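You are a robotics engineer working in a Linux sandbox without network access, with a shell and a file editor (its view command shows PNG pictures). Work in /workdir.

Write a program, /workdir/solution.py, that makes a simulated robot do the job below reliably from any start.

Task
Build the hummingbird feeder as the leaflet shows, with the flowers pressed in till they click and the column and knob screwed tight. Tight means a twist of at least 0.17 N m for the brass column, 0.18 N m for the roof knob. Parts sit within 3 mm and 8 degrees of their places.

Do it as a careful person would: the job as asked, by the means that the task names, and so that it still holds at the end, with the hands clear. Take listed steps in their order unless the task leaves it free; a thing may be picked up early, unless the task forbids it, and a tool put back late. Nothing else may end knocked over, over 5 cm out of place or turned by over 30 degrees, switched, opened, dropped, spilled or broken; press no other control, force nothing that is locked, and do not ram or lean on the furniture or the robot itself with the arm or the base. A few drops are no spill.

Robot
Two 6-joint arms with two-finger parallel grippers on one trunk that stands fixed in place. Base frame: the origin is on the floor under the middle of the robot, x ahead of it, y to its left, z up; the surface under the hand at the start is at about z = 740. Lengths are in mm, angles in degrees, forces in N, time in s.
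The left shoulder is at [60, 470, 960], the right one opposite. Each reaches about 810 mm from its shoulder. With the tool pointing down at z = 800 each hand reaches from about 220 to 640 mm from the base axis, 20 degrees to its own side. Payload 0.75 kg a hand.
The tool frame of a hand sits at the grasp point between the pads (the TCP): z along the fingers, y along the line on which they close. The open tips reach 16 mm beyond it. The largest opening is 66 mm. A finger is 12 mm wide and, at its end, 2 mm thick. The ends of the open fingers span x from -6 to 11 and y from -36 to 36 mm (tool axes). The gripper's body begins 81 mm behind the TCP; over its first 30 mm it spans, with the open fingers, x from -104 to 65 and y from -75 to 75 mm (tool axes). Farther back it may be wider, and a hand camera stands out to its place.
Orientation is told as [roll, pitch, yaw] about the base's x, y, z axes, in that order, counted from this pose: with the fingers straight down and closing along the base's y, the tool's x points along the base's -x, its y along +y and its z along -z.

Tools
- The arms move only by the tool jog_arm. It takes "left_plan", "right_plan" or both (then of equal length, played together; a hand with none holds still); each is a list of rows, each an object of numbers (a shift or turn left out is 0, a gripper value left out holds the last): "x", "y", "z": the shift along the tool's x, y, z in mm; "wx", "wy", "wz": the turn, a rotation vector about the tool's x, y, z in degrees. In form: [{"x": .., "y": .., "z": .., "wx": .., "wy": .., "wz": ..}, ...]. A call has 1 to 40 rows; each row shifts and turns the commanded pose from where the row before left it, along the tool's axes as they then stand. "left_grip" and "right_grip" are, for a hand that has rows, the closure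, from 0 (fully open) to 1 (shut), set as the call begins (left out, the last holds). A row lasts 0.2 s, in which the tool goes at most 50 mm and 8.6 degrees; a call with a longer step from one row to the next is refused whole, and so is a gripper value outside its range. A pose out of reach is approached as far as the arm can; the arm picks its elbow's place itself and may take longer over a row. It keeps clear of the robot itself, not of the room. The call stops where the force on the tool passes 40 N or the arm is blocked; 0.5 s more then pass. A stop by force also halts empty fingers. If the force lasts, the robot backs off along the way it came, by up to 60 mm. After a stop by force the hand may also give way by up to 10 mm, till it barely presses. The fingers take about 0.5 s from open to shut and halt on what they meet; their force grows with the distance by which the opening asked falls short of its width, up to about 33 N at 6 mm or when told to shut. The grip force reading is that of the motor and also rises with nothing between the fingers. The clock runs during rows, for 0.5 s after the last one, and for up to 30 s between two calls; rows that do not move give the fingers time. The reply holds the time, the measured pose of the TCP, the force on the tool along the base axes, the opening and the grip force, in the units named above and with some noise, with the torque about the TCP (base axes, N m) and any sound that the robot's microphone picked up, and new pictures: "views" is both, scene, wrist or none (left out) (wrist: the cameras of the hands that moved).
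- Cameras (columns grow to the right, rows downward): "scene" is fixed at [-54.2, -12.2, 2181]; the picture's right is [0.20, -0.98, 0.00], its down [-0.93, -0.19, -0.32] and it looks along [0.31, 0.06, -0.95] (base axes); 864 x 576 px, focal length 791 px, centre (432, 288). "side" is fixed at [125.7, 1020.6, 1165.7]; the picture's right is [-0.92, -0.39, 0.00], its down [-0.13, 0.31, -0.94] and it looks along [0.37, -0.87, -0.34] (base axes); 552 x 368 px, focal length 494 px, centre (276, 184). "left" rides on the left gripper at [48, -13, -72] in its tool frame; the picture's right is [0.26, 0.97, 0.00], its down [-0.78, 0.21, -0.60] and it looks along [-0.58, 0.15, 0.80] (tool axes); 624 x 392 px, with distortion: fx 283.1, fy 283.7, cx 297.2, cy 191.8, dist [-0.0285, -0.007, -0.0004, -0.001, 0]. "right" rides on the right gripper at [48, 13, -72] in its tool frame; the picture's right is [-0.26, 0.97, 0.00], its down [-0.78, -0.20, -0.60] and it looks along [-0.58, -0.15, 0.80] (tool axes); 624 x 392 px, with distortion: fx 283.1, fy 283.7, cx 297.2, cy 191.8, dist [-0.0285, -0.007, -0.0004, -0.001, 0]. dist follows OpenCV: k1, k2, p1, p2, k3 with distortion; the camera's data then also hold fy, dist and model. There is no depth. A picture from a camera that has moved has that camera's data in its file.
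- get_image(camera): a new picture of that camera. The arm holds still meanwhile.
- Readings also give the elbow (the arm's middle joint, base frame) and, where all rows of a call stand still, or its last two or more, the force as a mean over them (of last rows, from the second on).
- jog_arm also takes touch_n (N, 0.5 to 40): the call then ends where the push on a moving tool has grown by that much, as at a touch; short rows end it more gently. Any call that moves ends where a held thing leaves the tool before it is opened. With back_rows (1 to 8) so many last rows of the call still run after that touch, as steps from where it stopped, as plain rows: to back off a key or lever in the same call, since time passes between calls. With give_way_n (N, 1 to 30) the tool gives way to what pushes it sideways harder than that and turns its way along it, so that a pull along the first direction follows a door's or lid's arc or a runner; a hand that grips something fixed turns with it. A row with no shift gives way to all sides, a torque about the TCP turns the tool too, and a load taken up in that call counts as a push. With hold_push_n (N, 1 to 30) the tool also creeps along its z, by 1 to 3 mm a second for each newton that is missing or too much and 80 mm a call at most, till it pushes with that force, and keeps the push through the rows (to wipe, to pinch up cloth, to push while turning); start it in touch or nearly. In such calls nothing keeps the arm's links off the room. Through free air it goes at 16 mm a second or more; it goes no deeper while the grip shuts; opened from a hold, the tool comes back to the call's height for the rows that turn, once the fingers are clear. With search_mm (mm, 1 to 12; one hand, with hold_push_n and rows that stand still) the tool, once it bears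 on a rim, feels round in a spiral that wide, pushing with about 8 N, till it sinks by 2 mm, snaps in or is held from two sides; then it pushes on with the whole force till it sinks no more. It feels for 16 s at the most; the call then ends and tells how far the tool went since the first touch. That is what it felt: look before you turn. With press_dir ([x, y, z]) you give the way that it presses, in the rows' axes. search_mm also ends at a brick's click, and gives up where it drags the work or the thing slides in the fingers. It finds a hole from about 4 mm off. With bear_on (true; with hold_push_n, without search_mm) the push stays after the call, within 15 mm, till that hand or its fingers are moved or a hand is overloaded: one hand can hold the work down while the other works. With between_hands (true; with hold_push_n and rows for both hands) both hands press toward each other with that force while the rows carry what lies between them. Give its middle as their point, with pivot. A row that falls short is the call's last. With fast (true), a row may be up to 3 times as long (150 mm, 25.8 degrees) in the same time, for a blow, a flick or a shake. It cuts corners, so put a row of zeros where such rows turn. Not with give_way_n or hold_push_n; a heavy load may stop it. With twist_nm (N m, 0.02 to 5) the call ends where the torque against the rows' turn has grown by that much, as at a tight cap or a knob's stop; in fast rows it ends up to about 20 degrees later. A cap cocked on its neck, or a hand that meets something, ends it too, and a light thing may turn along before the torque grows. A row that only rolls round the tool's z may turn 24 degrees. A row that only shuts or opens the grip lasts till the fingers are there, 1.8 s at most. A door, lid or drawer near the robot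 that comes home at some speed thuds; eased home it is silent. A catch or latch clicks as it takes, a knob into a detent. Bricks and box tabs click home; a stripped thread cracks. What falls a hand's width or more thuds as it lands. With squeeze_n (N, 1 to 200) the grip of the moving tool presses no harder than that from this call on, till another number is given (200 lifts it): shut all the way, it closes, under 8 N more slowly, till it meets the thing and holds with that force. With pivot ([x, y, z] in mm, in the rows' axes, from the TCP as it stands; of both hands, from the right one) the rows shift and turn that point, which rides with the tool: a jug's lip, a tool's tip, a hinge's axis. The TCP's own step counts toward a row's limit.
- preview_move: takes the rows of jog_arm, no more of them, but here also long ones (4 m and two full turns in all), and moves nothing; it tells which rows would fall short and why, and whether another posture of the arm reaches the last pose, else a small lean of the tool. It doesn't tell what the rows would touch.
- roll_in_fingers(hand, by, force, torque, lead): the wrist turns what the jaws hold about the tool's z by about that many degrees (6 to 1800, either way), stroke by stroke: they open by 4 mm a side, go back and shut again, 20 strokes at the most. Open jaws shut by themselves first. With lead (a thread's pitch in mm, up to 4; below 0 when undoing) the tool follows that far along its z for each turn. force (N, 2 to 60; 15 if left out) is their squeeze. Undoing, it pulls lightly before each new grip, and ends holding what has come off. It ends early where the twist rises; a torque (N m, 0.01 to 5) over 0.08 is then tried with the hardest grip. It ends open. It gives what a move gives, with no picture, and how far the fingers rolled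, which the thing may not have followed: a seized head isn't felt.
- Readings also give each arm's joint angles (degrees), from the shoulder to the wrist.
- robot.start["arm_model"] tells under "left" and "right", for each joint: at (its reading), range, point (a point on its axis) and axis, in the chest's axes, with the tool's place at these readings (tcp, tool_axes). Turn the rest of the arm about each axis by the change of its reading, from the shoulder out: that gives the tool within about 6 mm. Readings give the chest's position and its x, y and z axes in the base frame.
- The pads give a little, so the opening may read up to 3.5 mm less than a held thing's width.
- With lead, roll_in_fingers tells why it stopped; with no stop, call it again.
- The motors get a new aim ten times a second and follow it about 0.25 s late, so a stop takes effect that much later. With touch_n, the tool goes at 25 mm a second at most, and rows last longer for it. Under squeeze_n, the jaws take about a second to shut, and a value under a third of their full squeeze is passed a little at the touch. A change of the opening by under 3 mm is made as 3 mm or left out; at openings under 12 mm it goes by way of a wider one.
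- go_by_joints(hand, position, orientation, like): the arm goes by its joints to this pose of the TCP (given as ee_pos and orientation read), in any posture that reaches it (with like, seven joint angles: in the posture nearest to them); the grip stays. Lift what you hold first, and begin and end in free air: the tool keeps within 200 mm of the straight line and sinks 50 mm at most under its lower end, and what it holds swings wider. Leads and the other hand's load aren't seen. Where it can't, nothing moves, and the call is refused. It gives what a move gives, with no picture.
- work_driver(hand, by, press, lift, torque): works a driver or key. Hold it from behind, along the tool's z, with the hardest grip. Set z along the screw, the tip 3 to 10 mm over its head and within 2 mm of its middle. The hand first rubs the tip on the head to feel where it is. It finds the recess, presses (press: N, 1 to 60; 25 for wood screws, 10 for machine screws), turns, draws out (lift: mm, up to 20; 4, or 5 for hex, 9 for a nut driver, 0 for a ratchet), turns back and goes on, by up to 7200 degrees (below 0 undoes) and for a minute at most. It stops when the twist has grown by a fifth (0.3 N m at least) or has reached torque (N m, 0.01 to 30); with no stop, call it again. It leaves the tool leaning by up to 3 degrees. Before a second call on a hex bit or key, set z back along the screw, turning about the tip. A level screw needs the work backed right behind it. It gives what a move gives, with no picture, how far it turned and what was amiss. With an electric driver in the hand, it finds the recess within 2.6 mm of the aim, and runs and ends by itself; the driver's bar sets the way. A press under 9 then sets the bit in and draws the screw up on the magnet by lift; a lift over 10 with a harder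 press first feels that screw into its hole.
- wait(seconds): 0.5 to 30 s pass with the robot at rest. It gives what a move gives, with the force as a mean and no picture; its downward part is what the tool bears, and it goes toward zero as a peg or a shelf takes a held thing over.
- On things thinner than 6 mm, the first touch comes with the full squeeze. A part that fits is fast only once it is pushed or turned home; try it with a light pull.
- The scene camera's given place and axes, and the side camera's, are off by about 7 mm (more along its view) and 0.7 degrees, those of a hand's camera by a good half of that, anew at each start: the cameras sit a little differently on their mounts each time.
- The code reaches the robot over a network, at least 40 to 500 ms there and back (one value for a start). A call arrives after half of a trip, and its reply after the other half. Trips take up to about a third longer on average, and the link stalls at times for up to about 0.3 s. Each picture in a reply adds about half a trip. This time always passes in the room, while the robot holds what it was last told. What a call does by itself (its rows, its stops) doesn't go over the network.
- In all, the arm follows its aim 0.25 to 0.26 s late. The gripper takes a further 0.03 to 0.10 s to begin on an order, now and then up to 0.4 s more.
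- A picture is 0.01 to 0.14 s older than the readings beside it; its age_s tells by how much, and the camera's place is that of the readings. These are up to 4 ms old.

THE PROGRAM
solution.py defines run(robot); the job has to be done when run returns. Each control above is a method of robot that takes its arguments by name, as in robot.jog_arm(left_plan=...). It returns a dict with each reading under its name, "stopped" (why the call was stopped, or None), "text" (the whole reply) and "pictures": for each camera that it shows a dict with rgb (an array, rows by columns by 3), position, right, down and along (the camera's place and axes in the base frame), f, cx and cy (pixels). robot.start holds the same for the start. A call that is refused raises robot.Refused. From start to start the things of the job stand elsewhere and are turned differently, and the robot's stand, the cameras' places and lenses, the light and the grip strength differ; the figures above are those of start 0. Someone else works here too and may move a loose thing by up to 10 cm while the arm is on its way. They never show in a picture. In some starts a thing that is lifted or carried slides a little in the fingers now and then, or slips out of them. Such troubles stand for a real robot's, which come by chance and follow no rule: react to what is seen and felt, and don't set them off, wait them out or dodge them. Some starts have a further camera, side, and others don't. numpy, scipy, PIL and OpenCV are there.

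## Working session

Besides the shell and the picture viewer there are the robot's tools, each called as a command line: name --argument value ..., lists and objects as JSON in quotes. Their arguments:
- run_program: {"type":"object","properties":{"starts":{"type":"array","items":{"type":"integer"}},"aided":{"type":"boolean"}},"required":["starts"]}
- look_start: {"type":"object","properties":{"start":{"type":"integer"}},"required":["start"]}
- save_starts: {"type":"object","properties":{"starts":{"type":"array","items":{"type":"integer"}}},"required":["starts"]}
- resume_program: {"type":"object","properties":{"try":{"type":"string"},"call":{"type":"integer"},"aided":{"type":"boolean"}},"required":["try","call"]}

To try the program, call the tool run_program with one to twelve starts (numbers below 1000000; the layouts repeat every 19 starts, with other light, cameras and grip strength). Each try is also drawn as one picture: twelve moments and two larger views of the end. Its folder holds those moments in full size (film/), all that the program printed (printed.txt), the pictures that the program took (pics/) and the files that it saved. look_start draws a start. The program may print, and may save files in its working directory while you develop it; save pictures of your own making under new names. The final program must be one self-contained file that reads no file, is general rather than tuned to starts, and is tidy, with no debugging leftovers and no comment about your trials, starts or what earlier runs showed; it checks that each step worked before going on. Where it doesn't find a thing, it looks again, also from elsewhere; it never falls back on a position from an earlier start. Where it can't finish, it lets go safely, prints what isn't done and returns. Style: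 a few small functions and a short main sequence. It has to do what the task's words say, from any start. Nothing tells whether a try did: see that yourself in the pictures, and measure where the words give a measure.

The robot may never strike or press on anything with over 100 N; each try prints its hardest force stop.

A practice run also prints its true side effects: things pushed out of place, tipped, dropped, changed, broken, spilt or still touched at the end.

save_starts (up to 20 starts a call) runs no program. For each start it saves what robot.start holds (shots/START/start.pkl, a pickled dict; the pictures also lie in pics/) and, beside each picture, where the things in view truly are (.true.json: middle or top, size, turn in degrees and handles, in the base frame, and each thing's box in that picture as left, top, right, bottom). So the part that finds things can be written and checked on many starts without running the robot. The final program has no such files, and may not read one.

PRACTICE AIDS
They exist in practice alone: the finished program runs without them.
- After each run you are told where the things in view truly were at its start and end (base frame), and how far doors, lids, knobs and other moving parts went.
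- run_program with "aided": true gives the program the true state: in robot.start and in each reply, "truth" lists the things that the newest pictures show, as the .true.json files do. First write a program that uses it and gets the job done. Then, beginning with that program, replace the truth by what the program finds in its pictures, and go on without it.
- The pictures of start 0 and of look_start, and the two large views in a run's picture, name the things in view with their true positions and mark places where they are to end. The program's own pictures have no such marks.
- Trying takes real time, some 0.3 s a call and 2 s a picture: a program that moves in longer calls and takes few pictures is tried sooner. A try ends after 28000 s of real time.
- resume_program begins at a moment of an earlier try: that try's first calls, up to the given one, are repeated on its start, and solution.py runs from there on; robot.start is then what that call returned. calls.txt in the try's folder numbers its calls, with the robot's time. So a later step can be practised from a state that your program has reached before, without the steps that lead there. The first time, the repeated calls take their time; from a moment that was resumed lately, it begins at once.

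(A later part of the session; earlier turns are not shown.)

```bash
cd /workdir; cat src/d_search.py src/e_paths.py
```

```text
from d_parts import *  # BUILD


# ---------------------------------------------------------------- finding things

CELL, STEP = 2.0, 3.0
XS, YS = np.arange(170, 720, CELL), np.arange(-700, 660, CELL)
RIM = 42  # cells that are left out at the grid's border


def likeness(rgb, colour):
    """How well colours agree with one, from 0 to 1, whatever the light."""
    rgb, colour = rgb + 8., colour + 8.
    total = rgb.sum(-1)
    off = ((rgb / total[..., None] - colour / colour.sum()) ** 2).sum(-1) / .06 ** 2 + (np.log(total / colour.sum()) / .5) ** 2
    return 1 / (1 + off / 2)


def layer(views, height):
    """Lays the views on a level plane: gives their mean colour, the edges that they agree on, and their number.

    An edge is a complex number with twice the angle of its normal.
    """
    count = colour = slope = np.float32(0)
    for view in views:
        H = view.lens @ inv(view.camera)[:3] @ [[0, CELL, XS[0]], [CELL, 0, YS[0]], [0, 0, TABLE + height], [0, 0, 1]]
        tone, seen = (cv2.warpPerspective(image, H, (len(YS), len(XS)), flags=cv2.INTER_LINEAR | cv2.WARP_INVERSE_MAP)
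                      for image in (view.tone, view.clear))
        seen[np.hypot(XS[:, None] - view.eye[0], YS - view.eye[1]) > 1.6 * (view.eye[2] - TABLE - height)] = 0
        change = cv2.merge([cv2.Sobel(tone, -1, 0, 1), cv2.Sobel(tone, -1, 1, 0)])
        strength = np.sqrt(cv2.blur(np.einsum('ijk,ijk->ij', change, change), (3, 3)) + 600)
        count, colour, slope = count + seen, colour + tone * seen[..., None] * np.sqrt(view.arm.balance), slope + change * (seen / strength)[..., None]
    share = 1 / np.maximum(count, 1).astype(np.float32)[..., None]
    return (colour * share) ** 2 / 255, (((slope[..., :3] + 1j * slope[..., 3:]) * share) ** 2).sum(2), count


def gather(stack, points, weights):
    """The weighted mean of a stack of layers at some points, for every place of these points' origin on the grid."""
    total = 0
    for (x, y, z), weight in zip(points, weights):
        i, j, k = RIM + round(x / CELL), RIM + round(y / CELL), int(np.clip(round((z - TABLE) / STEP), 0, len(stack) - 1))
        total = total + weight * stack[k][i:i + len(XS) - 2 * RIM, j:j + len(YS) - 2 * RIM]
    return total.real / len(points)


def fitness(kind, T, edges, colours):
    """How well a part's outline from above and its colour fit the layers, with the part at every cell of the grid."""
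    eye = apply(inv(T), 1e5 * UP)
    lines = np.concatenate([solid.edges(eye) for solid in kind.solids])
    level = (np.abs(lines[:, 3:] @ T[2, :3]) < .7) & (apply(T, lines[:, :3])[:, 2] < TABLE + 45)
    lines = lines[level & ~hidden(kind.solids, lines[:, :3], eye)]
    lines, core = lines[::1 + len(lines) // 70], kind.core[kind.core[:, 2] < 80][::1 + len(kind.core) // 20]
    along = (lines[:, 3:] @ T[:2, :3].T @ [1, -1j]).astype(np.complex64)
    around = ring(min(80, max(kind.radius, kind.height / 3) + 9), TABLE + 8, 12)
    return (gather(edges, apply(T, lines[:, :3]), -along ** 2)
            + gather(colours, apply(T, core), [1.2] * len(core)) - gather(colours, around, [1] * 12))


def guesses(kind, layers, height, count, taken):
    """Likely places of a part that aren't taken, some for each way it can lie; for each place, the poses to try there."""
    edges, colours = [edges for colour, edges, n in layers], [likeness(colour, kind.colour).astype(np.float32) for colour, edges, n in layers]
    groups = [[lift(rise) @ kind.resting(tilt, yaw) for rise in ((0, 8) if kind.small else (0,))
               for yaw in np.arange(0, 360 if tilt % 180 else 360 / (kind.sides or 360), 15)] for tilt in kind.tilts]
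    scores = [np.array([fitness(kind, T, edges, colours) for T in poses]) for poses in groups]
    cells = np.stack(np.meshgrid(XS[RIM:-RIM], YS[RIM:-RIM], height, indexing='ij'), -1)[:, :, 0]

    def tries(near):
        options = [(score[near].max(), pose(cells[near][score[near].argmax()]) @ T) for score, T in zip(np.concatenate(scores), sum(groups, []))]
        return [T for score, T in sorted(options, key=first, reverse=True)]

    def places(best):
        for _ in range(60):
            distance = norm(cells - cells.reshape(-1, 3)[best.argmax()], axis=2)
            best[distance < kind.radius + 6] = -1
            yield tries(distance < 13)

    for score in scores:
        yield from itertools.islice((poses for poses in places(score.max(0)) if not clash(Part(kind, poses[0]), taken())), count)


def colour_match(kind, T, views):
    core = apply(T, kind.core)
    found = [likeness(sample(view.rgb, view.project(core)[None])[0] * view.arm.balance, kind.colour)[view.sees(core)] for view in views]
    return np.concatenate(found + [[0]]).mean()


def convincing(score, least, kind, T, views):
    """Whether a fit is good, or else fair and of the right colour."""
    return score > .62 or score > least and colour_match(kind, T, views) > .12


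def showing(views, kind, T):
    return [view for view in views if view.sees(apply(T, kind.core)).any() and norm(view.eye - T[:3, 3]) < 480]


def confirm(kind, T, views):
    """Fits a part to the views that show it; gives how well its edges and its colour agree, and its pose."""
    views, rock = showing(views, kind, T), 3 if kind.small or lean(T) > 2 else .5
    contrast, move = scan(kind.solids, T, views, shifts(8))
    score, T = fit(kind.solids, move @ T, pose(apply(move @ T, UP * kind.height / 2)), views, [3, 3, 2, rock, rock, 7])
    return score * np.sqrt(min(1, colour_match(kind, T, views) / .45) * min(1, contrast / (.2 if kind.small else .1))), T


def refit(kind, T, pivot, view, axes, spread, tips=(0,)):
    """Fits a part that may have shifted along two axes of a pivot, and tipped about its y axis; gives the score and the pose."""
    starts = []
    for yaw, tip in itertools.product((0, 15, -15, 30) if kind.sides > 4 else (0,), tips):
        guess, tipped = T @ spin('z', yaw), pivot @ spin('y', tip) @ inv(pivot)
        contrast, move = scan(kind.solids, tipped @ guess, [view], pivot @ shifts(7, axes) @ inv(pivot))
        starts.append((contrast - abs(tip) / 600, guess, twist(inv(pivot) @ move @ tipped @ pivot)))
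    fits = []
    for _, guess, start in [(0, T, 0)] + sorted(starts, key=first)[-5:]:
        score, found = fit(kind.solids, guess, pivot, [view], spread, start=start)
        fits.append((score - .015 * norm(twist(inv(pivot) @ found @ inv(guess) @ pivot) / spread), score, found))
    return max(fits, key=first)[1:]


def clash(part, others):
    """Whether a part would lie in the same place as one of the others."""
    inner = [apply(thing.pose, np.r_[thing.kind.core, np.outer(np.linspace(.1, .9, 7), UP * thing.kind.height)]) for thing in (part, *others)]
    return any(cKDTree(points).query(inner[0])[0].min() < 8 or norm(part.middle() - other.middle()) < other.kind.radius
               for other, points in zip(others, inner[1:]))


def identify(kind, poses, views):
    """The best fit from any of these poses, with its score."""
    views = showing(views, kind, poses[0])
    scans = sorted(((score, move @ T) for T in poses for score, move in [scan(kind.solids, T, views, shifts(10))]), key=first)
    best = max((confirm(kind, T, views) for score, T in scans[-4:]), key=first)
    for turn in [share / kind.sides for share in (120, 32) if kind.sides]:
        best = max([best] + [confirm(kind, best[1] @ spin('z', side * turn), views) for side in (-1, 1)], key=first)
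    return best


def propped(kind, T):
    """Poses of a large part that lies about at T, but on top of something."""
    tilted = [kind.resting(tilt, yaw) @ spin('z', -yaw) for tilt in (6, 12, 18, 24) for yaw in range(0, 360, 30)]
    level = [lift(rise) @ kind.resting(0, 0) for rise in (10, 19, 28)]
    return [pose([*T[:2, 3], 0]) @ P @ spin('z', bearing(T[:, 0]) + turn) for P in tilted + level for turn in (0, 30, 60)[:kind.sides or 1]]


def search(kinds, views, known=(), height=0):
    """Finds parts of these kinds that lie at this height over the table, away from the known parts."""
    masked, found = [without(view, known) for view in views], list(known)
    layers = [layer(masked, height + rise) for rise in np.arange(0, 46, STEP)]
    search.options = []  # DEV
    for kind in dict.fromkeys(kinds):
        options, wanted = [], kinds.count(kind)
        for poses in guesses(kind, layers, height, 2 + wanted, lambda: found + [Part(kind, T) for score, T in options]):
            options.append(identify(kind, poses, views))
            if sum(score > .65 for score, T in options) >= wanted:
                break
        if options and not kind.small and max(map(first, options)) < .6:
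            options += [identify(kind, propped(kind, T), views) for score, T in sorted(options, key=first)[-2:]]
        search.options += [(score, Part(kind, T)) for score, T in options]  # DEV
        for score, T in sorted(options, key=first, reverse=True):
            if wanted and score > .55 and not clash(Part(kind, T), found):
                found.append(Part(kind, T))
                found[-1].score = score  # DEV
                wanted -= 1
    return found[len(known):]


def without(view, parts):
    """The view with these parts covered up."""
    clear = view.clear.copy()
    for part, solid in ((part, solid) for part in parts for solid in part.kind.solids):
        pixels = view.project(apply(part.pose, solid.skin))
        if np.abs(pixels).max() < 2000:
            cv2.fillConvexPoly(clear, cv2.convexHull(pixels.astype(np.int32)), 0)
    view = copy.copy(view)
    view.clear = cv2.erode(clear, np.ones((7, 7)))
    return view


def clutter(views, parts):
    """Points on whatever else stands on the table: edges that the views agree on, and patches of strong colour."""
    views, heights = [without(view, parts) for view in views], np.arange(-9, 100, STEP)
    strength = np.array([np.abs(cv2.blur(edges.real, (3, 3)) + 1j * cv2.blur(edges.imag, (3, 3))) * (count > 2.5) - 1 / np.maximum(count, 1)
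                         for colour, edges, count in (layer(views, height) for height in heights)], np.float32)
    colour, edges, count = layer(views, 8)
    vivid = np.ptp(colour, axis=2) * (count > 1.5)
    vivid = cv2.morphologyEx(np.uint8(vivid > 42 + np.percentile(vivid[count > 3.5], 35)), cv2.MORPH_OPEN, np.ones((4, 4)))
    k, i, j = np.nonzero((strength > .25) & (strength >= maximum_filter(strength, (9, 1, 1))))
    points, strength, votes = np.c_[XS[i], YS[j], TABLE + heights[k]], strength[k, i, j], 0
    kept = (heights[k] > 12) & (cv2.distanceTransform(1 - vivid, cv2.DIST_L2, 3)[i, j] * CELL < heights[k] - 12)
    for view in views:
        u, v = np.clip(view.project(points), 0, view.size - 1).astype(int).T
        best = np.zeros_like(view.clear)
        np.maximum.at(best, (v, u), strength)
        votes = votes + view.clear[v, u] * np.where(strength > .85 * cv2.dilate(best, np.ones((3, 3)))[v, u], 1, -1.5)
    points, (i, j) = points[kept & (votes >= 3)], np.nonzero(vivid[::2, ::2])
    return np.r_[points[cKDTree(points).query_ball_point(points, 7, return_length=True) >= 7], np.c_[XS[2 * i], YS[2 * j], 0 * i + TABLE + 7]]
from d_search import *  # BUILD


# ---------------------------------------------------------------- finding a way

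USUAL = np.array([0, 0, 90, 0, 60, 0])
CRUISE = 800.0  # the loose parts are lower than this


def heading(arm, point, tilt=0.0, swing=0.0, roll=0.0):
    """The tool at a point: tilted from straight down to point away from the shoulder, swung sideways, rolled about itself."""
    point = np.array(point, float)
    return pose(point) @ spin('z', bearing(point - arm.shoulder) + swing) @ spin('y', -tilt) @ DOWN @ spin('z', roll + swing)


def facing(arm, point, distance, *angles):
    """The pose from which the hand's camera sees a point well."""
    return heading(arm, point, *angles) @ pose([.3 * distance, 0, -distance])


def steady(q):
    """Whether the wrist is well away from being straight and from the shoulder's axis, where small moves take large turns."""
    wrist = apply(forward(0 * UP, q), -HAND * UP)
    return q[4] > 15 and abs(q[3]) < 100 and norm(wrist[:2]) > 110


def strain(arm, T):
    """How awkward a pose is for an arm: 0 if it is easy, infinite if it is out of reach."""
    spare = arm.reach_left(T)
    if spare < 7 or T[2, 2] > -.3:
        return np.inf
    q = arm.solve(T, USUAL)
    if (q < LOWEST).any() or (q > HIGHEST).any() or not steady(q):
        return np.inf
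    return max(0, 45 - spare) ** 2 / 60 + max(0, 35 - q[4]) + max(0, abs(q[5]) - 60) / 10 + max(0, abs(q[3]) - 45) / 10


class Room:
    """What a moving hand has to keep away from."""

    def __init__(self, job, arm, but=None):
        self.arm, self.wall, self.floor, self.failed = arm, job.wall, job.floor, job.failed
        self.things = cKDTree(np.concatenate([job.clutter] + [part.points() for part in job.loose + job.built if part not in (arm.load, arm.other.load, but)]))
        self.partner = cKDTree(arm.other.points(arm.other.q))

    def gap(self, points):
        return min(60, self.things.query(points, distance_upper_bound=60)[0].min())

    def wall_gap(self, points):
        """The room left to the leaflets, which lean back, and to the robot's stand."""
        x, z = points[:, 0], points[:, 2]
        return min((self.wall + .25 * (z - TABLE) - x).min(), np.maximum(x - 200, z - 880).min())

    def gaps(self, points):
        """The room left to the things, the other arm, the floor of this move and the walls."""
        return np.array([self.gap(points), min(90, self.partner.query(points, distance_upper_bound=90)[0].min()) - 25,
                         points[:, 2].min() - self.floor, self.wall_gap(points)])

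    def hardship(self, T, width, above):
        """How awkward and how cramped it is for the hand to come down to a pose, and whether that has failed before."""
        cost = strain(self.arm, T)
        if cost == np.inf:
            return cost
        tips, body = apply(T, fingers(width)), self.arm.points(self.arm.solve(T, USUAL), whole=False)
        near = [min(self.gap(points), points[:, 2].min() - TABLE + spare) for points, spare in ((tips, 9), (body, 5))]
        return (max(cost, strain(self.arm, lift(above) @ T)) + 1.5 * max(0, 11 - near[0]) ** 2 + .2 * max(0, 26 - near[1]) ** 2
                + .2 * max(0, 10 - self.wall_gap(body)) ** 2 + 25 * sum(norm((T - F) * [70, 70, 70, 1]) < 25 for F in self.failed))

    def raised(self, T, height, pull):
        """A pose at this height over T, drawn toward the shoulder as far as the reach demands and by `pull` more."""
        T = lift(max(0, height - T[2, 3])) @ T
        wrist = T[:3, 3] - HAND * T[:3, 2] - self.arm.shoulder
        excess = norm(wrist[:2]) - np.sqrt((STRETCH - 15) ** 2 - wrist[2] ** 2)
        return pose(-unit(wrist * [1, 1, 0]) * (max(0, excess) + pull)) @ T

    def way(self, goal):
        """Joint angles that lead from where the arm is to a pose."""
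        arm, start, found = self.arm, self.arm.tool(), []
        if arm.reach_left(goal) < 0 or goal[2, 2] > -.2:
            raise NoWay(f'the {arm.side} hand does not reach that far')
        end = arm.solve(goal, USUAL)
        enough = np.minimum(25, np.minimum(self.gaps(arm.points(arm.q)), self.gaps(arm.points(end))) - 2)
        for pulls, height in itertools.product(((0, 0), (0, 80), (80, 0), (90, 90), (180, 180)), (0, 880, 940, 1000, 1060, 1120)):
            over = [self.raised(T, height, pull) for T, pull in zip((start, goal), pulls)]
            stops = [arm.q, arm.solve(over[0]), arm.solve(over[1], end), end]
            if (height or any(pulls)) and not all(map(steady, stops[1:3])):
                continue
            path = [q for a, b in zip(stops, stops[1:]) for q in np.linspace(a, b, 2 + int(np.abs((b - a) * [1, 1, 1, .5, .5, .4]).max() / 3))[1:]]
            found.append(((self.gaps(np.concatenate([arm.points(q) for q in path])) - enough).min(), path))
            if found[-1][0] >= 0:
                break
        spare, path = max(found, key=first)
        if spare < -10:
            raise NoWay(f'no free way for the {arm.side} hand')
        return path


# ---------------------------------------------------------------- choosing grasps and places

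TILTS = np.arange(-180, 180, 5)
RELAY = 40  # the cost of putting a part down to grip it anew


def turned(T, sides):
    return [T @ spin('z', angle) for angle in np.arange(0, 360, 360 / (sides or 24))]


def facets(kind, T):
    """A part's frame, turned about its axis in all the ways in which the fingers can close along y."""
    if kind.lying and 25 < lean(T) < 160:
        return turned(T @ spin('z', bearing(T[2, :2])), 2)
    return [T @ spin('z', angle) for angle in kind.faces]


def lane(job, sites):
    """The foot's way from where it is to each of these sites."""
    now = job.foot.pose[:2, 3]
    return now + np.linspace(0, 1, 15)[:, None, None] * (sites - now)


def leeway(job, kind, spots, sites):
    """How much farther than needed a part at these spots is from the feeder at these sites, and from its way there."""
    to_site, to_lane = norm(spots - sites, axis=1), norm(spots - lane(job, sites), axis=2)
    size = max(kind.radius, kind.height / 2)
    needed = {MOAT: 105, SPACER: 110, PERCH: 146}.get(kind, 130 if kind.small else kind.radius + 86)
    return np.minimum(to_site - needed, to_lane.min(0) + 1 - np.minimum(size + 72, np.maximum(to_lane[0], size + 60)))


def building_site(job):
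    """Where the feeder is best built: both hands reach it, one of them from straight above, and little is in the way."""
    sites = np.array([job.foot.pose[:2, 3], *itertools.product(np.arange(job.edge + 65, job.wall - 75, 5), range(-200, 201, 5))])
    far = np.array([norm(sites - arm.shoulder[:2], axis=1) for arm in job.arms])
    room = cKDTree(job.clutter[:, :2]).query(lane(job, sites))[0]
    cost = (np.maximum(0, far.min(0) - 512) ** 2 / 8 + np.maximum(0, far.max(0) - 630) ** 2 / 100
            + norm((sites - sites[0]) * [5 if job.covered() else 1, 1], axis=1) / 10 + 3 * np.maximum(0, np.minimum(72, room[0]) - room.min(0)) ** 2)
    for part in job.beside():
        spare = leeway(job, part.kind, part.middle()[:2], sites)
        cost += np.where(spare < 0, 20 - 3 * spare if job.covered() else 20 if part.kind is FLOWER else 30, np.maximum(0, 15 - spare) / 2)
    print('  site', sites[0], '->', sites[cost.argmin()], far[:, cost.argmin()].round(), cost.min().round(), 'room', room[:, cost.argmin()].min().round())  # DEV
    return sites[cost.argmin()]


def free_places(job, part, tilt, step):
    """Poses in which a part can be put down at this tilt: for every step of its turn, two near each arm."""
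    kind, places = part.kind, []
    others = cKDTree(np.concatenate([job.clutter] + [other.points() for other in job.loose + job.built if other is not part])[:, :2])
    spots = np.array(list(itertools.product(np.arange(job.edge, job.wall, 10), range(-450, 451, 10))))
    for T in (kind.resting(tilt, yaw) for yaw in range(0, 360, step)):
        axis = spots[:, None] + apply(T, np.outer([.15, .5, .85], kind.height * UP))[:, :2]
        room = np.min([others.query(axis)[0], axis[..., 0] - job.edge + 8, job.wall - axis[..., 0] - 10], axis=(0, 2)) - kind.radius
        room = np.minimum(room, leeway(job, kind, spots, job.site[None]) + 5)
        for arm in job.arms:
            merit = np.minimum(room, 50) - norm(spots - job.site, axis=1) / 12 - np.maximum(0, norm(spots - arm.shoulder[:2], axis=1) - 500) / 4
            merit[room < 12] = -np.inf
            for _ in range(2 if tilt else 3):
                if merit.max() > -np.inf:
                    places.append(pose([*spots[merit.argmax()], 0]) @ T)
                    merit[norm(spots - spots[merit.argmax()], axis=1) < 80] = -np.inf
    return places


def rests(job, part, tilts):
    """Ways to put a part down at these tilts, each given as the frames in which it can be gripped there."""
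    return [facets(part.kind, T) if tilt else turned(T, 12) for tilt in tilts for T in free_places(job, part, tilt, 45 if tilt else 360)]


def plan(job, part, goals, above, preference=lambda tilts: abs(tilts) / 5):
    """The arm to take a part with, the tool's poses for taking it and for delivering it, and whether that is at one of the goals.

    If no grasp serves well both where the part lies and at a goal, it is first brought to a free place on the table.
    """
    kind, rooms = part.kind, [Room(job, arm, but=part) for arm in job.arms]

    def costs(frames, above):
        table = np.array([[[room.hardship(F @ part.grasp(tilt), part.width + 9, above) for F in frames] for tilt in TILTS] for room in rooms])
        return table.min(2), np.array(frames)[table.argmin(2)]

    (here, frames), (there, ends) = costs(facets(kind, part.pose), 40), costs(goals, above)
    there += preference(TILTS)
    routes = [(here + there, ends)]
    if (here + there).min() > here.min() + there.min() + RELAY and part in job.loose:
        stops = [costs(rest, 35) for rest in rests(job, part, {0, kind.lying * (lean(part.pose) > 25)})]
        onward = [(cost + there).min() for cost, stop in stops]
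        onward = [min([last] + [(cost + other).min() + RELAY + rest for (other, _), rest in zip(stops, onward)]) for (cost, _), last in zip(stops, onward)]
        routes += [(here + cost + RELAY + rest, stop) for (cost, stop), rest in zip(stops, onward)]
    total, goals = min(routes, key=lambda route: route[0].min())
    best = np.unravel_index(total.argmin(), total.shape)
    if total[best] > 400:
        raise Trouble(f'no way to grasp the {kind.name}')
    arm, grasp = job.arms[best[0]], part.grasp(TILTS[best[1]])
    print('  plan', kind.name, arm.side, 'tilt', TILTS[best[1]], 'final' if goals is ends else 'RELAY', goals[best][:3, 3].round(), 'cost %.0f here %.0f' % (total[best], here[best]))  # DEV
    return arm, frames[best] @ grasp, goals[best] @ grasp, goals is ends


def vantages(job, arm, point, distance, tilts, side):
    """The best poses from which this arm looks at a point, swung about so far to one side, with the hand clear of everything."""
    room, options = Room(job, arm), []
    for tilt, swing, back in itertools.product(tilts, range(-60, 61, 15), (0, 40, 90, 160, 250)):
        T = facing(arm, point, distance + back, tilt, swing, -swing)
        if strain(arm, T) < np.inf:
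            options.append((strain(arm, T) + (swing - side) ** 2 / 80 + back / 3 + 2 * max(0, 30 - room.gaps(arm.points(arm.solve(T, USUAL))).min()), T))
    return [T for cost, T in sorted(options, key=first)[:6]]
```

```bash
cd /workdir; cat src/f_job.py
```

```text
from e_paths import *  # BUILD


# ---------------------------------------------------------------- knowing where things are

SURVEY = [((400, -30), 20, 0, 0), ((490, 70), 27, 28, 55), ((340, 110), 20, -90, -60), ((400, 200), 18, 75, 100), ((520, 260), 27, -22, -30),
          ((350, 330), -10, 0, -100), ((450, 400), 24, -65, 40), ((500, 500), 21, 45, -45), ((360, 500), -8, 0, 10)]


class Job:
    """The arms, and what is known of the table: the parts, loose or built into the feeder, and what else stands there."""

    def __init__(self, robot):
        self.robot = robot
        self.arms = left, right = Arm(robot, 'left'), Arm(robot, 'right')
        left.other, right.other = right, left
        self.loose, self.built, self.clutter = [], [], np.zeros((1, 3))
        self.foot = self.busy = None  # busy is the part that was last reached for
        self.site = np.zeros(2)
        self.edge, self.wall, self.floor = 300.0, 590.0, 915.0
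        self.slot = []  # where the busy part is to go: poses up its post or hole and on top of that, in the foot's frame
        self.flowers = []  # the poses of those that have clicked, in the cover's frame
        self.failed = []  # poses of the tool from which a step went wrong

    def travel(self, arm, T, **options):
        for _ in range(3):
            if np.abs(arm.sag()).max() > 1.7:
                print('  rebase', arm.side, arm.sag().round(1))  # DEV
                arm.aim = arm.q + arm.slack
            arm.jog(arm.rows(Room(self, arm).way(T)), **options)
            if norm(arm.miss(T)[:3]) < 25:
                return
            print('  travel miss', arm.miss(T).round())  # DEV
        raise Trouble(f'the {arm.side} hand did not get there')

    def park(self, arm):
        T = heading(arm, (330, .9 * arm.shoulder[1], 1020))
        if norm(arm.miss(T)) > 40:
            self.travel(arm, T)

    def look_at(self, arm, point, distance, tilts, side=0):
        """A view of a point from this arm, in a list that is empty if it can't get there."""
        for T in vantages(self, arm, point, distance, tilts, side):
            with contextlib.suppress(NoWay):
                self.travel(arm, T)
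                return [arm.look()]
        print('  no view from', arm.side)  # DEV
        return []

    def watch(self, arm, point):
        """Views of a point from two sides."""
        return [view for side in (-45, 45) for view in self.look_at(arm, point, 120, [45, 55], side)]

    def survey(self, offset=0):
        """Views of the whole table."""
        views = []
        for arm in self.arms:
            self.park(arm.other)
            side = np.sign(arm.shoulder[1])
            for (x, y), tilt, swing, roll in SURVEY:
                T = facing(arm, (x - offset, side * (y + offset), TABLE), 270, tilt, side * swing, side * roll)
                while Room(self, arm).gap(apply(T, fingers(OPEN))) < 30:
                    T = T @ lift(-20)
                self.travel(arm, T)
                views.append(arm.look())
        return views

    def take_stock(self, views):
        """Finds all the parts, and sets the heights so that they stand on the table."""
        parts = search(KINDS, views)
        if len(parts) < len(KINDS):
            return False
        sag = np.median([part.pose[2, 3] for part in parts if part.kind.radius > 30]) - TABLE
        for arm in self.arms:
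            arm.errors[14] -= sag
        for view in views:
            view.locate()
        for part in parts:
            part.pose = lift(-sag) @ part.pose
        self.foot, self.built, self.loose = parts[0], parts[:1], parts[1:]
        self.clutter, self.floor = clutter(views, parts), CRUISE
        self.edge = min(part.middle()[0] for part in parts) - 20
        self.wall = max(part.points()[:, 0].max() for part in parts) + 20
        return True

    def covered(self):
        """Whether the parts leave no place to grip the post."""
        return len(self.built) > 3

    def on_site(self):
        """Whether the foot stands where the feeder is to be built, and while it can be turned, with a corner of its post ahead."""
        return norm(self.foot.pose[:2, 3] - self.site) < 12 and (self.covered() or abs(wrap(bearing(self.foot.pose[:, 0]) - 45, 90)) < 20)

    def beside(self):
        """The loose parts other than those that rest on the feeder."""
        return [part for part in self.loose if norm((part.middle() - self.foot.middle())[:2]) > FOOT.radius + 2]

    def badly_placed(self):
        """Whether the feeder has got too far from the shoulders, or too near to a loose part."""
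        here = self.foot.pose[:2, 3]
        near, far = sorted(norm(here - arm.shoulder[:2]) for arm in self.arms)
        cramped = any(leeway(self, part.kind, part.middle()[:2], here[None]) < -22 for part in self.beside())
        return cramped or near > (534 if self.covered() else 526) or far > 710

    def next_part(self, kind):
        """The loose part of this kind that is nearest to the feeder."""
        return min((part for part in self.loose if part.kind is kind), key=lambda part: norm(part.middle() - self.foot.middle()))

    def line_up(self, shift=HERE):
        """Sets the feeder's parts upright on one axis, each at its level; gives them as one shape."""
        x, y = (shift @ self.foot.pose)[:2, 3]
        for part in self.built:
            part.pose = pose([x, y, TABLE + part.level], bearing((shift @ part.pose)[:, 0]) * UP)
        return [Placed(solid, part.pose) for part in self.built for solid in part.kind.solids]

    def track(self, views, play=1.0, reach=7):
        """Corrects the poses of the feeder's parts and of the load, as the hand of the first view sees them; gives their scores.

        The unknowns are the load's slip, the feeder's move, the error of each further view, and each part's play on the post.
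        """
        arm, count = views[0].arm, len(self.built)
        load = [(arm.load.kind.solids, views[0].tool @ arm.hold)] if arm.load else []
        tools = [view.tool if view.arm is arm else view.other_hand[1] for view in views]
        feeder = self.line_up(scan(self.line_up(), HERE, views, shifts(reach), load)[1])
        axis = lift(self.built[-1].level) @ pose(self.foot.pose[:3, 3])

        def place(x):
            (slip, *moves), own = x[:-4 * count].reshape(-1, 6), x[-4 * count:].reshape(-1, 4)
            whole, *errors = (axis @ untwist(move) @ inv(axis) for move in moves)
            poses = [whole @ part.pose @ pose(play[:3], spin('z', play[3])[:3, :3]) for part, play in zip(self.built, own)]
            holds = [PAD @ untwist(slip) @ inv(PAD) @ arm.hold for _ in load]
            return [[error @ T for T in poses + [tool @ hold for hold in holds]] for error, tool in zip([HERE] + errors, tools)]

        def solve(x, *moves):
            start = x + np.concatenate([np.zeros(6), *map(twist, moves), np.zeros(4 * count)])
            return adjust([part.kind.solids for part in self.built] + [solids for solids, T in load], views, place, spread, start=start)

        spread = ([1, .4, 1, .5, 1.5, .5] + [3, 3, 1.5, .2, .2, 1.5] + [2, 2, 1.5, .25, .25, .25] * len(views[1:])
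                  + [.25, .25, .3, 6] + [.25, .25, .3, 2.5] * (count - 1))
        spread[-2] = play
        fits = [solve(0, *[HERE] * len(views))]
        if views[1:]:
            fits.append(solve(0, HERE, *(scan(feeder, HERE, [view], sideways(view, 6), load)[1] for view in views[1:])))
        if views[1:] and load:
            x = max(fits, key=first)[2]
            off = scan(load[0][0], [poses[-1] for poses in place(x)[1:]], views[1:], shifts(6, (0, 1, 2)))[1]
            fits.append(solve(x, inv(off), *[off] * len(views[1:])))
        _, scores, x = max(fits, key=first)
        print('  track', np.round([f[0] for f in fits], 2), x[6:12], 'other', *[x[6 * k + 6:6 * k + 9] for k in range(1, len(views))], 'hold', x[:6] if load else '', 'top', x[-4:].round(1), scores)  # DEV
        if scores[:count].max() < .44:
            raise Trouble('the feeder is not where it was')
        x[3 - 4 * count] = 0  # the post's edges tell little about the foot's turn
        poses = place(x)[0]
        for part, T in zip(self.built, poses):
            part.pose = T
        if load:
            arm.hold = inv(views[0].tool) @ poses[-1]
        return scores

    def track_turned(self, views):
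        """The same, after the topmost part has been turned."""
        self.line_up()
        top = self.built[-1]
        if top.kind.sides > 4:
            yaws = turned(top.pose, 4 * top.kind.sides)[:4]
            top.pose = max((fit(top.kind.solids, T, T, views[:1], [1.5, 1.5, 1.5, .2, .2, 6]) for T in yaws), key=first)[1]
        return self.track(views, play=2)

    def check_top(self, views):
        """Makes sure that the topmost part is at its level."""
        score, top = self.track_turned(views)[-1], self.built[-1]
        print('  top', round(score, 2), round(colour_match(top.kind, top.pose, views), 2), (top.pose[2, 3] - self.foot.pose[2, 3] - top.level).round(1))  # DEV
        if not convincing(score, .3, top.kind, top.pose, views) or top.pose[2, 3] - self.foot.pose[2, 3] - top.level > 3:
            raise Trouble(f'the {top.kind.name} does not sit at its place')

    def add(self, part, level, views):
        """Counts a part as built in, if it is seen to be at its level."""
        self.built.append(part)
        part.level = level
        try:
            self.check_top(views)
        except Trouble:
            self.built.pop()
            raise
        self.loose.remove(part)

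    def engaged(self, T):
        """Whether the busy part, at this pose, is on its post or in its hole."""
        return any(norm((self.foot.pose @ place - T)[:3, 3]) < 4.5 for place in self.slot[:-1]) and lean(T) < 15

    def views_round(self, point, distance, angles):
        """Views of a point from each arm that is near enough, at these tilts and swings."""
        views = []
        for arm in self.arms:
            if not arm.load and (arm.other.load or norm((point - arm.shoulder)[:2]) < 760):
                self.park(arm.other)
                views += [view for tilt, side in angles for view in self.look_at(arm, point, distance, [tilt, tilt + 10], side)]
        if not views:
            raise Trouble('no hand gets a view')
        return views

    def find_feeder(self):
        """Looks for the feeder round where it was."""
        views, solids = self.views_round(self.foot.middle(), 230, [(35, -25), (35, 25)]), self.line_up()
        near = [pose([x, y, 0]) for x, y in itertools.product(range(-120, 121, 24), repeat=2)]
        near = sorted(((score, shift @ T) for T in near for score, shift in [scan(solids, T, views, shifts(15))]), key=first)[-3:]
        axis = self.foot.pose
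        score, shift = max((fit(solids, T @ axis @ spin('z', yaw) @ inv(axis), T @ axis, views, [5, 5, .1, .1, .1, 8], sigmas=(5, 4, 3, 2, 1.5, 1, 1))
                            for score, T in near for yaw in range(-30, 31, 15)), key=first)
        print('  found feeder', (shift @ axis)[:3, 3], twist(shift)[5].round(), round(score, 2))  # DEV
        if score > .35 and np.abs(twist(inv(axis) @ shift @ axis)).max() > 6:
            self.line_up(shift)
        self.track(views)

    def spot(self, part, views):
        """The pose of a part in these views, if they show it: where it was, in its slot, on the table, or astray on the cover."""
        score, T = max((confirm(part.kind, T, views) for T in [part.pose] + [self.foot.pose @ T for T in self.slot]), key=first)
        print('  as expected?', round(score, 2), T[:3, 3])  # DEV
        if score > (.45 if self.engaged(T) else .55):
            return T
        others = [other for other in self.loose if other is not part and part.kind.small]
        found = search([part.kind], views, others + self.built)
        print('  table', [(round(s, 2), p.middle().round()) for s, p in search.options])  # DEV
        cover = next((other for other in self.built if other.kind.name == 'cover'), None)
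        if cover and part.kind.small and not found:
            flowers = [Part(FLOWER, cover.pose @ seat) for seat in self.flowers]
            found = [stray for stray in search([part.kind], views, others + flowers, cover.level + 5)
                     if norm((stray.middle() - cover.middle())[:2]) < cover.kind.radius]
        print('  found', [(p.kind.name, p.pose[:3, 3], round(lean(p.pose)), round(p.score, 2)) for p in found],)  # DEV
        return lift(max(0, TABLE - 1 - found[0].points()[:, 2].min())) @ found[0].pose if found else None

    def find(self, part):
        """Looks for a part round where it was last, round the feeder, and all over the table."""
        places = [part.middle()] * int(norm((part.middle() - self.foot.middle())[:2]) > 60) + [self.built[-1].middle()]
        close = (self.views_round(place, 200, [(0, 0), (30, -45), (30, 45)]) for place in places)
        for views in itertools.chain(close, map(self.survey, (0, 20))):
            self.shots = views  # DEV
            T = self.spot(part, views)
            if T is not None:
                part.pose = T
                return
        raise Trouble(f'the {part.kind.name} is nowhere to be seen')
```

```bash
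cd /workdir; cat src/g_steps.py
```

```text
from f_job import *  # BUILD


# ---------------------------------------------------------------- handling parts

def nearest(poses, T):
    """The pose that is turned most like T."""
    return min(poses, key=lambda other: norm((other - T)[:3, :3]))


def look_closely(job, arm, part):
    view, kind = arm.look(), part.kind
    if part in job.built:
        return job.track([view])
    score, T = refit(kind, part.pose, pose(part.middle()), view, (0, 1), [4, 4, .7, .5, .5, 5])
    print('  seen', twist(inv(part.pose) @ T), round(score, 2), round(colour_match(kind, T, [view]), 2))  # DEV
    if not convincing(score, .45, kind, T, [view]):
        raise Trouble(f'the {kind.name} is not where it was')
    part.pose = T


def reach_for(job, arm, part, T):
    """Looks at a part from close by, and brings the open fingers round it, at about the pose T; gives that pose as corrected."""
    job.busy, facet = part, max(facets(part.kind, part.pose), key=lambda F: F[:3, 1] @ T[:3, 1])
    back = next((back for back in (65, 50, 40) if strain(arm, T @ lift(-back)) < np.inf), 30)
    job.park(arm.other)
    job.travel(arm, T @ lift(-back), opening=OPEN)
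    look_closely(job, arm, part)
    T = nearest(facets(part.kind, part.pose), facet) @ inv(facet) @ T
    roomy = part.kind.small and not part.handle and Room(job, arm, but=part).gap(apply(T, fingers(part.width + 20))) > 8
    job.failed.append(T)
    arm.move(T @ lift(-25), opening=part.width + (20 if roomy else 9))
    arm.settle(T @ lift(-25), 1.2, 4)
    for back, across, height in ((14, 1.5, 4), (0, .8, 1.5)):
        arm.move(T @ lift(-back), step=6)
        if norm(arm.settle(T @ lift(-back), across, height)) > 6:
            raise Trouble(f'something keeps the fingers from the {part.kind.name}')
    return T


def take_hold(job, arm, part, T):
    """Grips a part; gives its pose in the tool's frame, as it was meant to be."""
    T = reach_for(job, arm, part, T)
    arm.grip(0)
    print('  gripped', arm.width, arm.miss(T)[:3])  # DEV
    hold = inv(T) @ part.pose
    arm.load, arm.hold, arm.clicks = part, untwist(twist(inv(arm.tool()) @ T) * [1, 0, 1, 0, 1, 0]) @ hold, 0
    check_width(arm)
    job.failed.pop()
    return hold


def check_width(arm):
    if not -5.5 < arm.width - arm.load.width < 3.5:
        raise Trouble(f'the {arm.load.kind.name} is not in the fingers')


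def check_hold(arm, least=.28):
    """Looks at how the load sits in the fingers; gives that view."""
    check_width(arm)
    view, pad = arm.look(), arm.tool() @ PAD
    score, T = refit(arm.load.kind, arm.tool() @ arm.hold, pad, view, (0, 2), [2, .6, 2, .5, 3, .5], tips=range(-32, 33, 8))
    print('  hold', twist(inv(pad) @ T @ inv(arm.hold) @ PAD), round(score, 2), arm.width)  # DEV
    if score < least:
        raise Trouble(f'the {arm.load.kind.name} has shifted in the fingers')
    arm.hold = inv(arm.tool()) @ T
    return view


def withdraw(arm):
    arm.move(arm.tool() @ lift(-min(45, arm.reach_left(arm.tool()) * 1.8)), step=15)
    arm.grip(OPEN)


def release(arm):
    """Opens the fingers a little, and draws them back."""
    if arm.load:
        arm.load.pose, arm.load = arm.tool() @ arm.hold, None
    arm.grip(arm.width + 11)
    withdraw(arm)


def peck(arm, T, depth):
    """Sets the load down lightly at T; gives the height at which it came to rest. If it didn't sink this deep, it is raised again."""
    arm.settle(lift(4) @ T, .6, tries=4)
    hover = arm.aim
    arm.move(lift(-2) @ T, step=2)
    heights = [arm.miss(T)[2]]
    log = [arm.miss(T)[:3].round(1)]  # DEV
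    while heights[-1] > -depth and (len(heights) < 4 or heights[-2] - heights[-1] > .7) and arm.force()[2] < 14:
        arm.press(2.5)
        heights.append(arm.miss(T)[2])
        log.append(arm.miss(T)[:3].round(1))  # DEV
    print('   peck', *log, arm.force())  # DEV
    check_width(arm)
    if heights[-1] > -depth:
        arm.steer(hover + arm.yielding(4 * UP))
    return heights[-1]


def feel_in(arm, seat, entry):
    """Pecks in a spiral at the height of an entry over the tool's last pose; tells whether the load went in."""
    T, depth, rise = lift(entry) @ seat, min(6.5, entry - 2), 0
    arm.move(lift(6) @ T, step=4)
    for k in range(10):
        height = peck(arm, pose(.5 * k ** .5 * spin('z', 137.5 * k)[:3, 0] + rise * UP) @ T, depth)
        rise += max(0, height)
        if height <= -depth or rise > 8:
            break
    return height <= -depth


def set_down(job, arm, goal):
    """Puts the load on the table."""
    part = arm.load
    job.travel(arm, lift(35) @ goal @ inv(arm.hold))
    check_hold(arm, least=0)
    T = goal @ inv(arm.hold)
    arm.settle(lift(8) @ T, 1.2, 3)
    for height in (2, -1, -4):
        arm.move(lift(height) @ T, step=2)
        if arm.miss(T)[2] > height + 2:
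            break
    print('  set down', arm.miss(T), arm.force())  # DEV
    release(arm)
    part.pose = lift(goal[2, 3] - part.pose[2, 3]) @ part.pose


def put_aside(job, arm):
    """Puts the load down on a free place, or back where it was."""
    kind, room = arm.load.kind, Room(job, arm)
    places = [T for tilt in {0, kind.lying} for T in free_places(job, arm.load, tilt, 20 if tilt else 360)]
    goals = [arm.load.pose] + [goal for T in places for goal in turned(T, 12)]
    set_down(job, arm, min(goals, key=lambda goal: room.hardship(goal @ inv(arm.hold), arm.width + 10, 35)))


def pick_up(job, part, goals, above):
    """Lifts a part; gives the arm, where to bring it, and whether that is one of the goals."""
    arm, T, end, final = plan(job, part, goals, above)
    goal = end @ take_hold(job, arm, part, T)
    arm.move(lift(45) @ arm.tool())
    check_width(arm)
    return arm, goal, final


def pull_free(job, part):
    """Slides the lying column by its stud away from anything that leaves no room for a finger."""
    room, failures = Room(job, job.arms[0], but=part), sum(norm(T[:3, 3] - part.middle()) < 35 for T in job.failed)
    if room.gap(apply(part.pose, [part.grip * UP])) > 25 + 4 * failures:
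        return
    shifts = [shift for shift in ring(30, 0, 12) if shift[0] > min(0, job.edge + 15 - part.middle()[0])]
    shift = max(shifts, key=lambda shift: sum(room.gap(part.points() + share * shift) for share in (.3, .6, 1)))
    print('  pull free', room.gap(apply(part.pose, [part.grip * UP])), shift)  # DEV
    with part.held_at(73, 7):
        arm, T, _, _ = plan(job, part, facets(COLUMN, part.pose), 10)
        take_hold(job, arm, part, T)
        T = pose(shift) @ arm.tool()
        arm.move(T, step=3)
        arm.settle(T, 3, 3, tries=3)
        release(arm)


def fetch(job, part, goals, above):
    """Takes a part so that it can be brought to one of the goals; gives the arm and that goal."""
    if part.kind is COLUMN and lean(part.pose) > 45:
        pull_free(job, part)
    for _ in range(5):
        upturned = part.upturned
        arm, goal, final = pick_up(job, part, sum(rests(job, part, [100]), []) if upturned else goals, 35 if upturned else above)
        if final and not upturned:
            return arm, goal
        set_down(job, arm, goal)
        if upturned:
            job.find(part)
    raise Trouble(f'the {part.kind.name} does not come to hand')


def insert(job, part, base, seats, entries):
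    """Brings a part over one of some seats on a part of the feeder, and gets it in at each height where they meet.

    Gives the arm and the seat.
    """
    if job.engaged(part.pose):
        arm, T, _, _ = plan(job, part, [part.pose], 10)
        take_hold(job, arm, part, T)
        return arm, nearest(seats, inv(base.pose) @ part.pose)
    arm, goal = fetch(job, part, [lift(8) @ base.pose @ seat for seat in seats], entries[-1] + 28)
    seat = nearest(seats, inv(base.pose) @ goal)
    job.slot = [inv(job.foot.pose) @ base.pose @ lift(height) @ seat for height in [*range(0, entries[-1] - 4, 5), entries[-1]]]
    job.travel(arm, lift(entries[-1] + 36) @ base.pose @ seat @ inv(arm.hold))
    for yaw in (0, 4, -4):
        views = [check_hold(arm)] + job.watch(arm.other, (base.pose @ seat)[:3, 3] + (entries[-1] + 10) * UP)
        job.shots = views  # DEV
        job.track(views)
        seat = nearest(seats, inv(base.pose) @ arm.tool() @ arm.hold) @ spin('z', yaw * (part.kind.sides == 4))
        T = base.pose @ seat @ inv(arm.hold)
        arm.settle(lift(entries[-1] + 28) @ T, 1.2, 4)
        if all(feel_in(arm, T, entry) for entry in entries):
            return arm, seat
        arm.move(lift(entries[-1] + 36) @ T, step=5)
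    raise Trouble(f'the {part.kind.name} does not go in')


def drag(arm, goal):
    """Slides what the hand grips over the table."""
    for _ in range(40):
        miss = -arm.miss(goal @ inv(arm.hold))
        print('   drag', miss.round(1), arm.force(), arm.width)  # DEV
        if norm(miss[:2]) < 4 and abs(miss[5]) < 3:
            break
        check_width(arm)
        share = min(.8, 25 / norm(miss[:2]), 12 / abs(miss[5]))
        arm.push([*miss[:2] * share, min(0, miss[2] + 2) / 2], miss[5] * share * UP, step=4)
    arm.slack = np.zeros(6)
    arm.push(arm.tool()[:3, 3] - arm.tool(arm.aim)[:3, 3] + 5 * UP, step=5)


def slide_by_post(job):
    """Slides the foot, which is too heavy to carry, to its site, with a corner of the post ahead."""
    arm, T, end, _ = plan(job, job.foot, facets(FOOT, pose([*job.site, TABLE], 45 * UP)), 10, lambda tilts: abs(tilts - 30))
    goal = end @ take_hold(job, arm, job.foot, T)
    start = arm.tool()
    for _ in range(12):
        if arm.force()[2] < -8 or arm.miss(start)[2] > 2:
            break
        arm.push(4 * UP)
    drag(arm, goal)
    return arm


def wire_grasp(job, perch, shift):
    """The arm and the tool's pose for moving the feeder by its perch ring, as nearly in line with the shift as can be."""
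    options = []
    for room in (Room(job, arm, but=perch) for arm in job.arms):
        for angle, tilt, roll in itertools.product((angle for angle in range(0, 360, 15) if angle % 90), (36, 42, 50), (-90, 90)):
            F = perch.pose @ spin('z', angle)
            T = F @ pose([-75.4, 0, 3]) @ spin('y', -tilt) @ DOWN @ spin('z', roll) @ inv(PAD)
            askew = wrap(bearing(F[:, 0]) - bearing(shift), 180) ** 2 / 10 + 20 * (F[:3, 0] @ shift > 0)
            options.append((room.hardship(T, 15, 0) + strain(room.arm, T @ lift(-50)) + strain(room.arm, pose(shift) @ T) + askew, room.arm, T))
    cost, arm, T = min(options, key=first)
    print('  wire grasp', arm.side, round(cost), 'tilt', round(180 - lean(T)), 'heading', round(bearing(T[:, 2])), 'shift', shift, round(bearing(shift)), arm.solve(T, USUAL).round())  # DEV
    if cost > 400:
        raise Trouble('no way to grasp the perch ring')
    return arm, T


def slide_by_ring(job):
    """Slides the feeder some way toward its site, once the parts cover the post."""
    perch, shift = job.built[3], np.r_[job.site - job.foot.pose[:2, 3], 0]
    shift /= 1 + norm(shift) // 60
    arm, T = wire_grasp(job, perch, shift)
    with perch.held_at(3, 6):
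        take_hold(job, arm, perch, T)
        drag(arm, pose(shift) @ perch.pose)
    return arm


def slide(job):
    """Slides the feeder toward its site, and sees where it has got to."""
    arm = slide_by_ring(job) if job.covered() else slide_by_post(job)
    job.line_up(arm.tool() @ arm.hold @ inv(arm.load.pose))
    arm.load = None
    release(arm)
    job.track([arm.look()] + job.look_at(arm.other, apply(job.foot.pose, 130 * UP), 120, [40]), reach=30)
```

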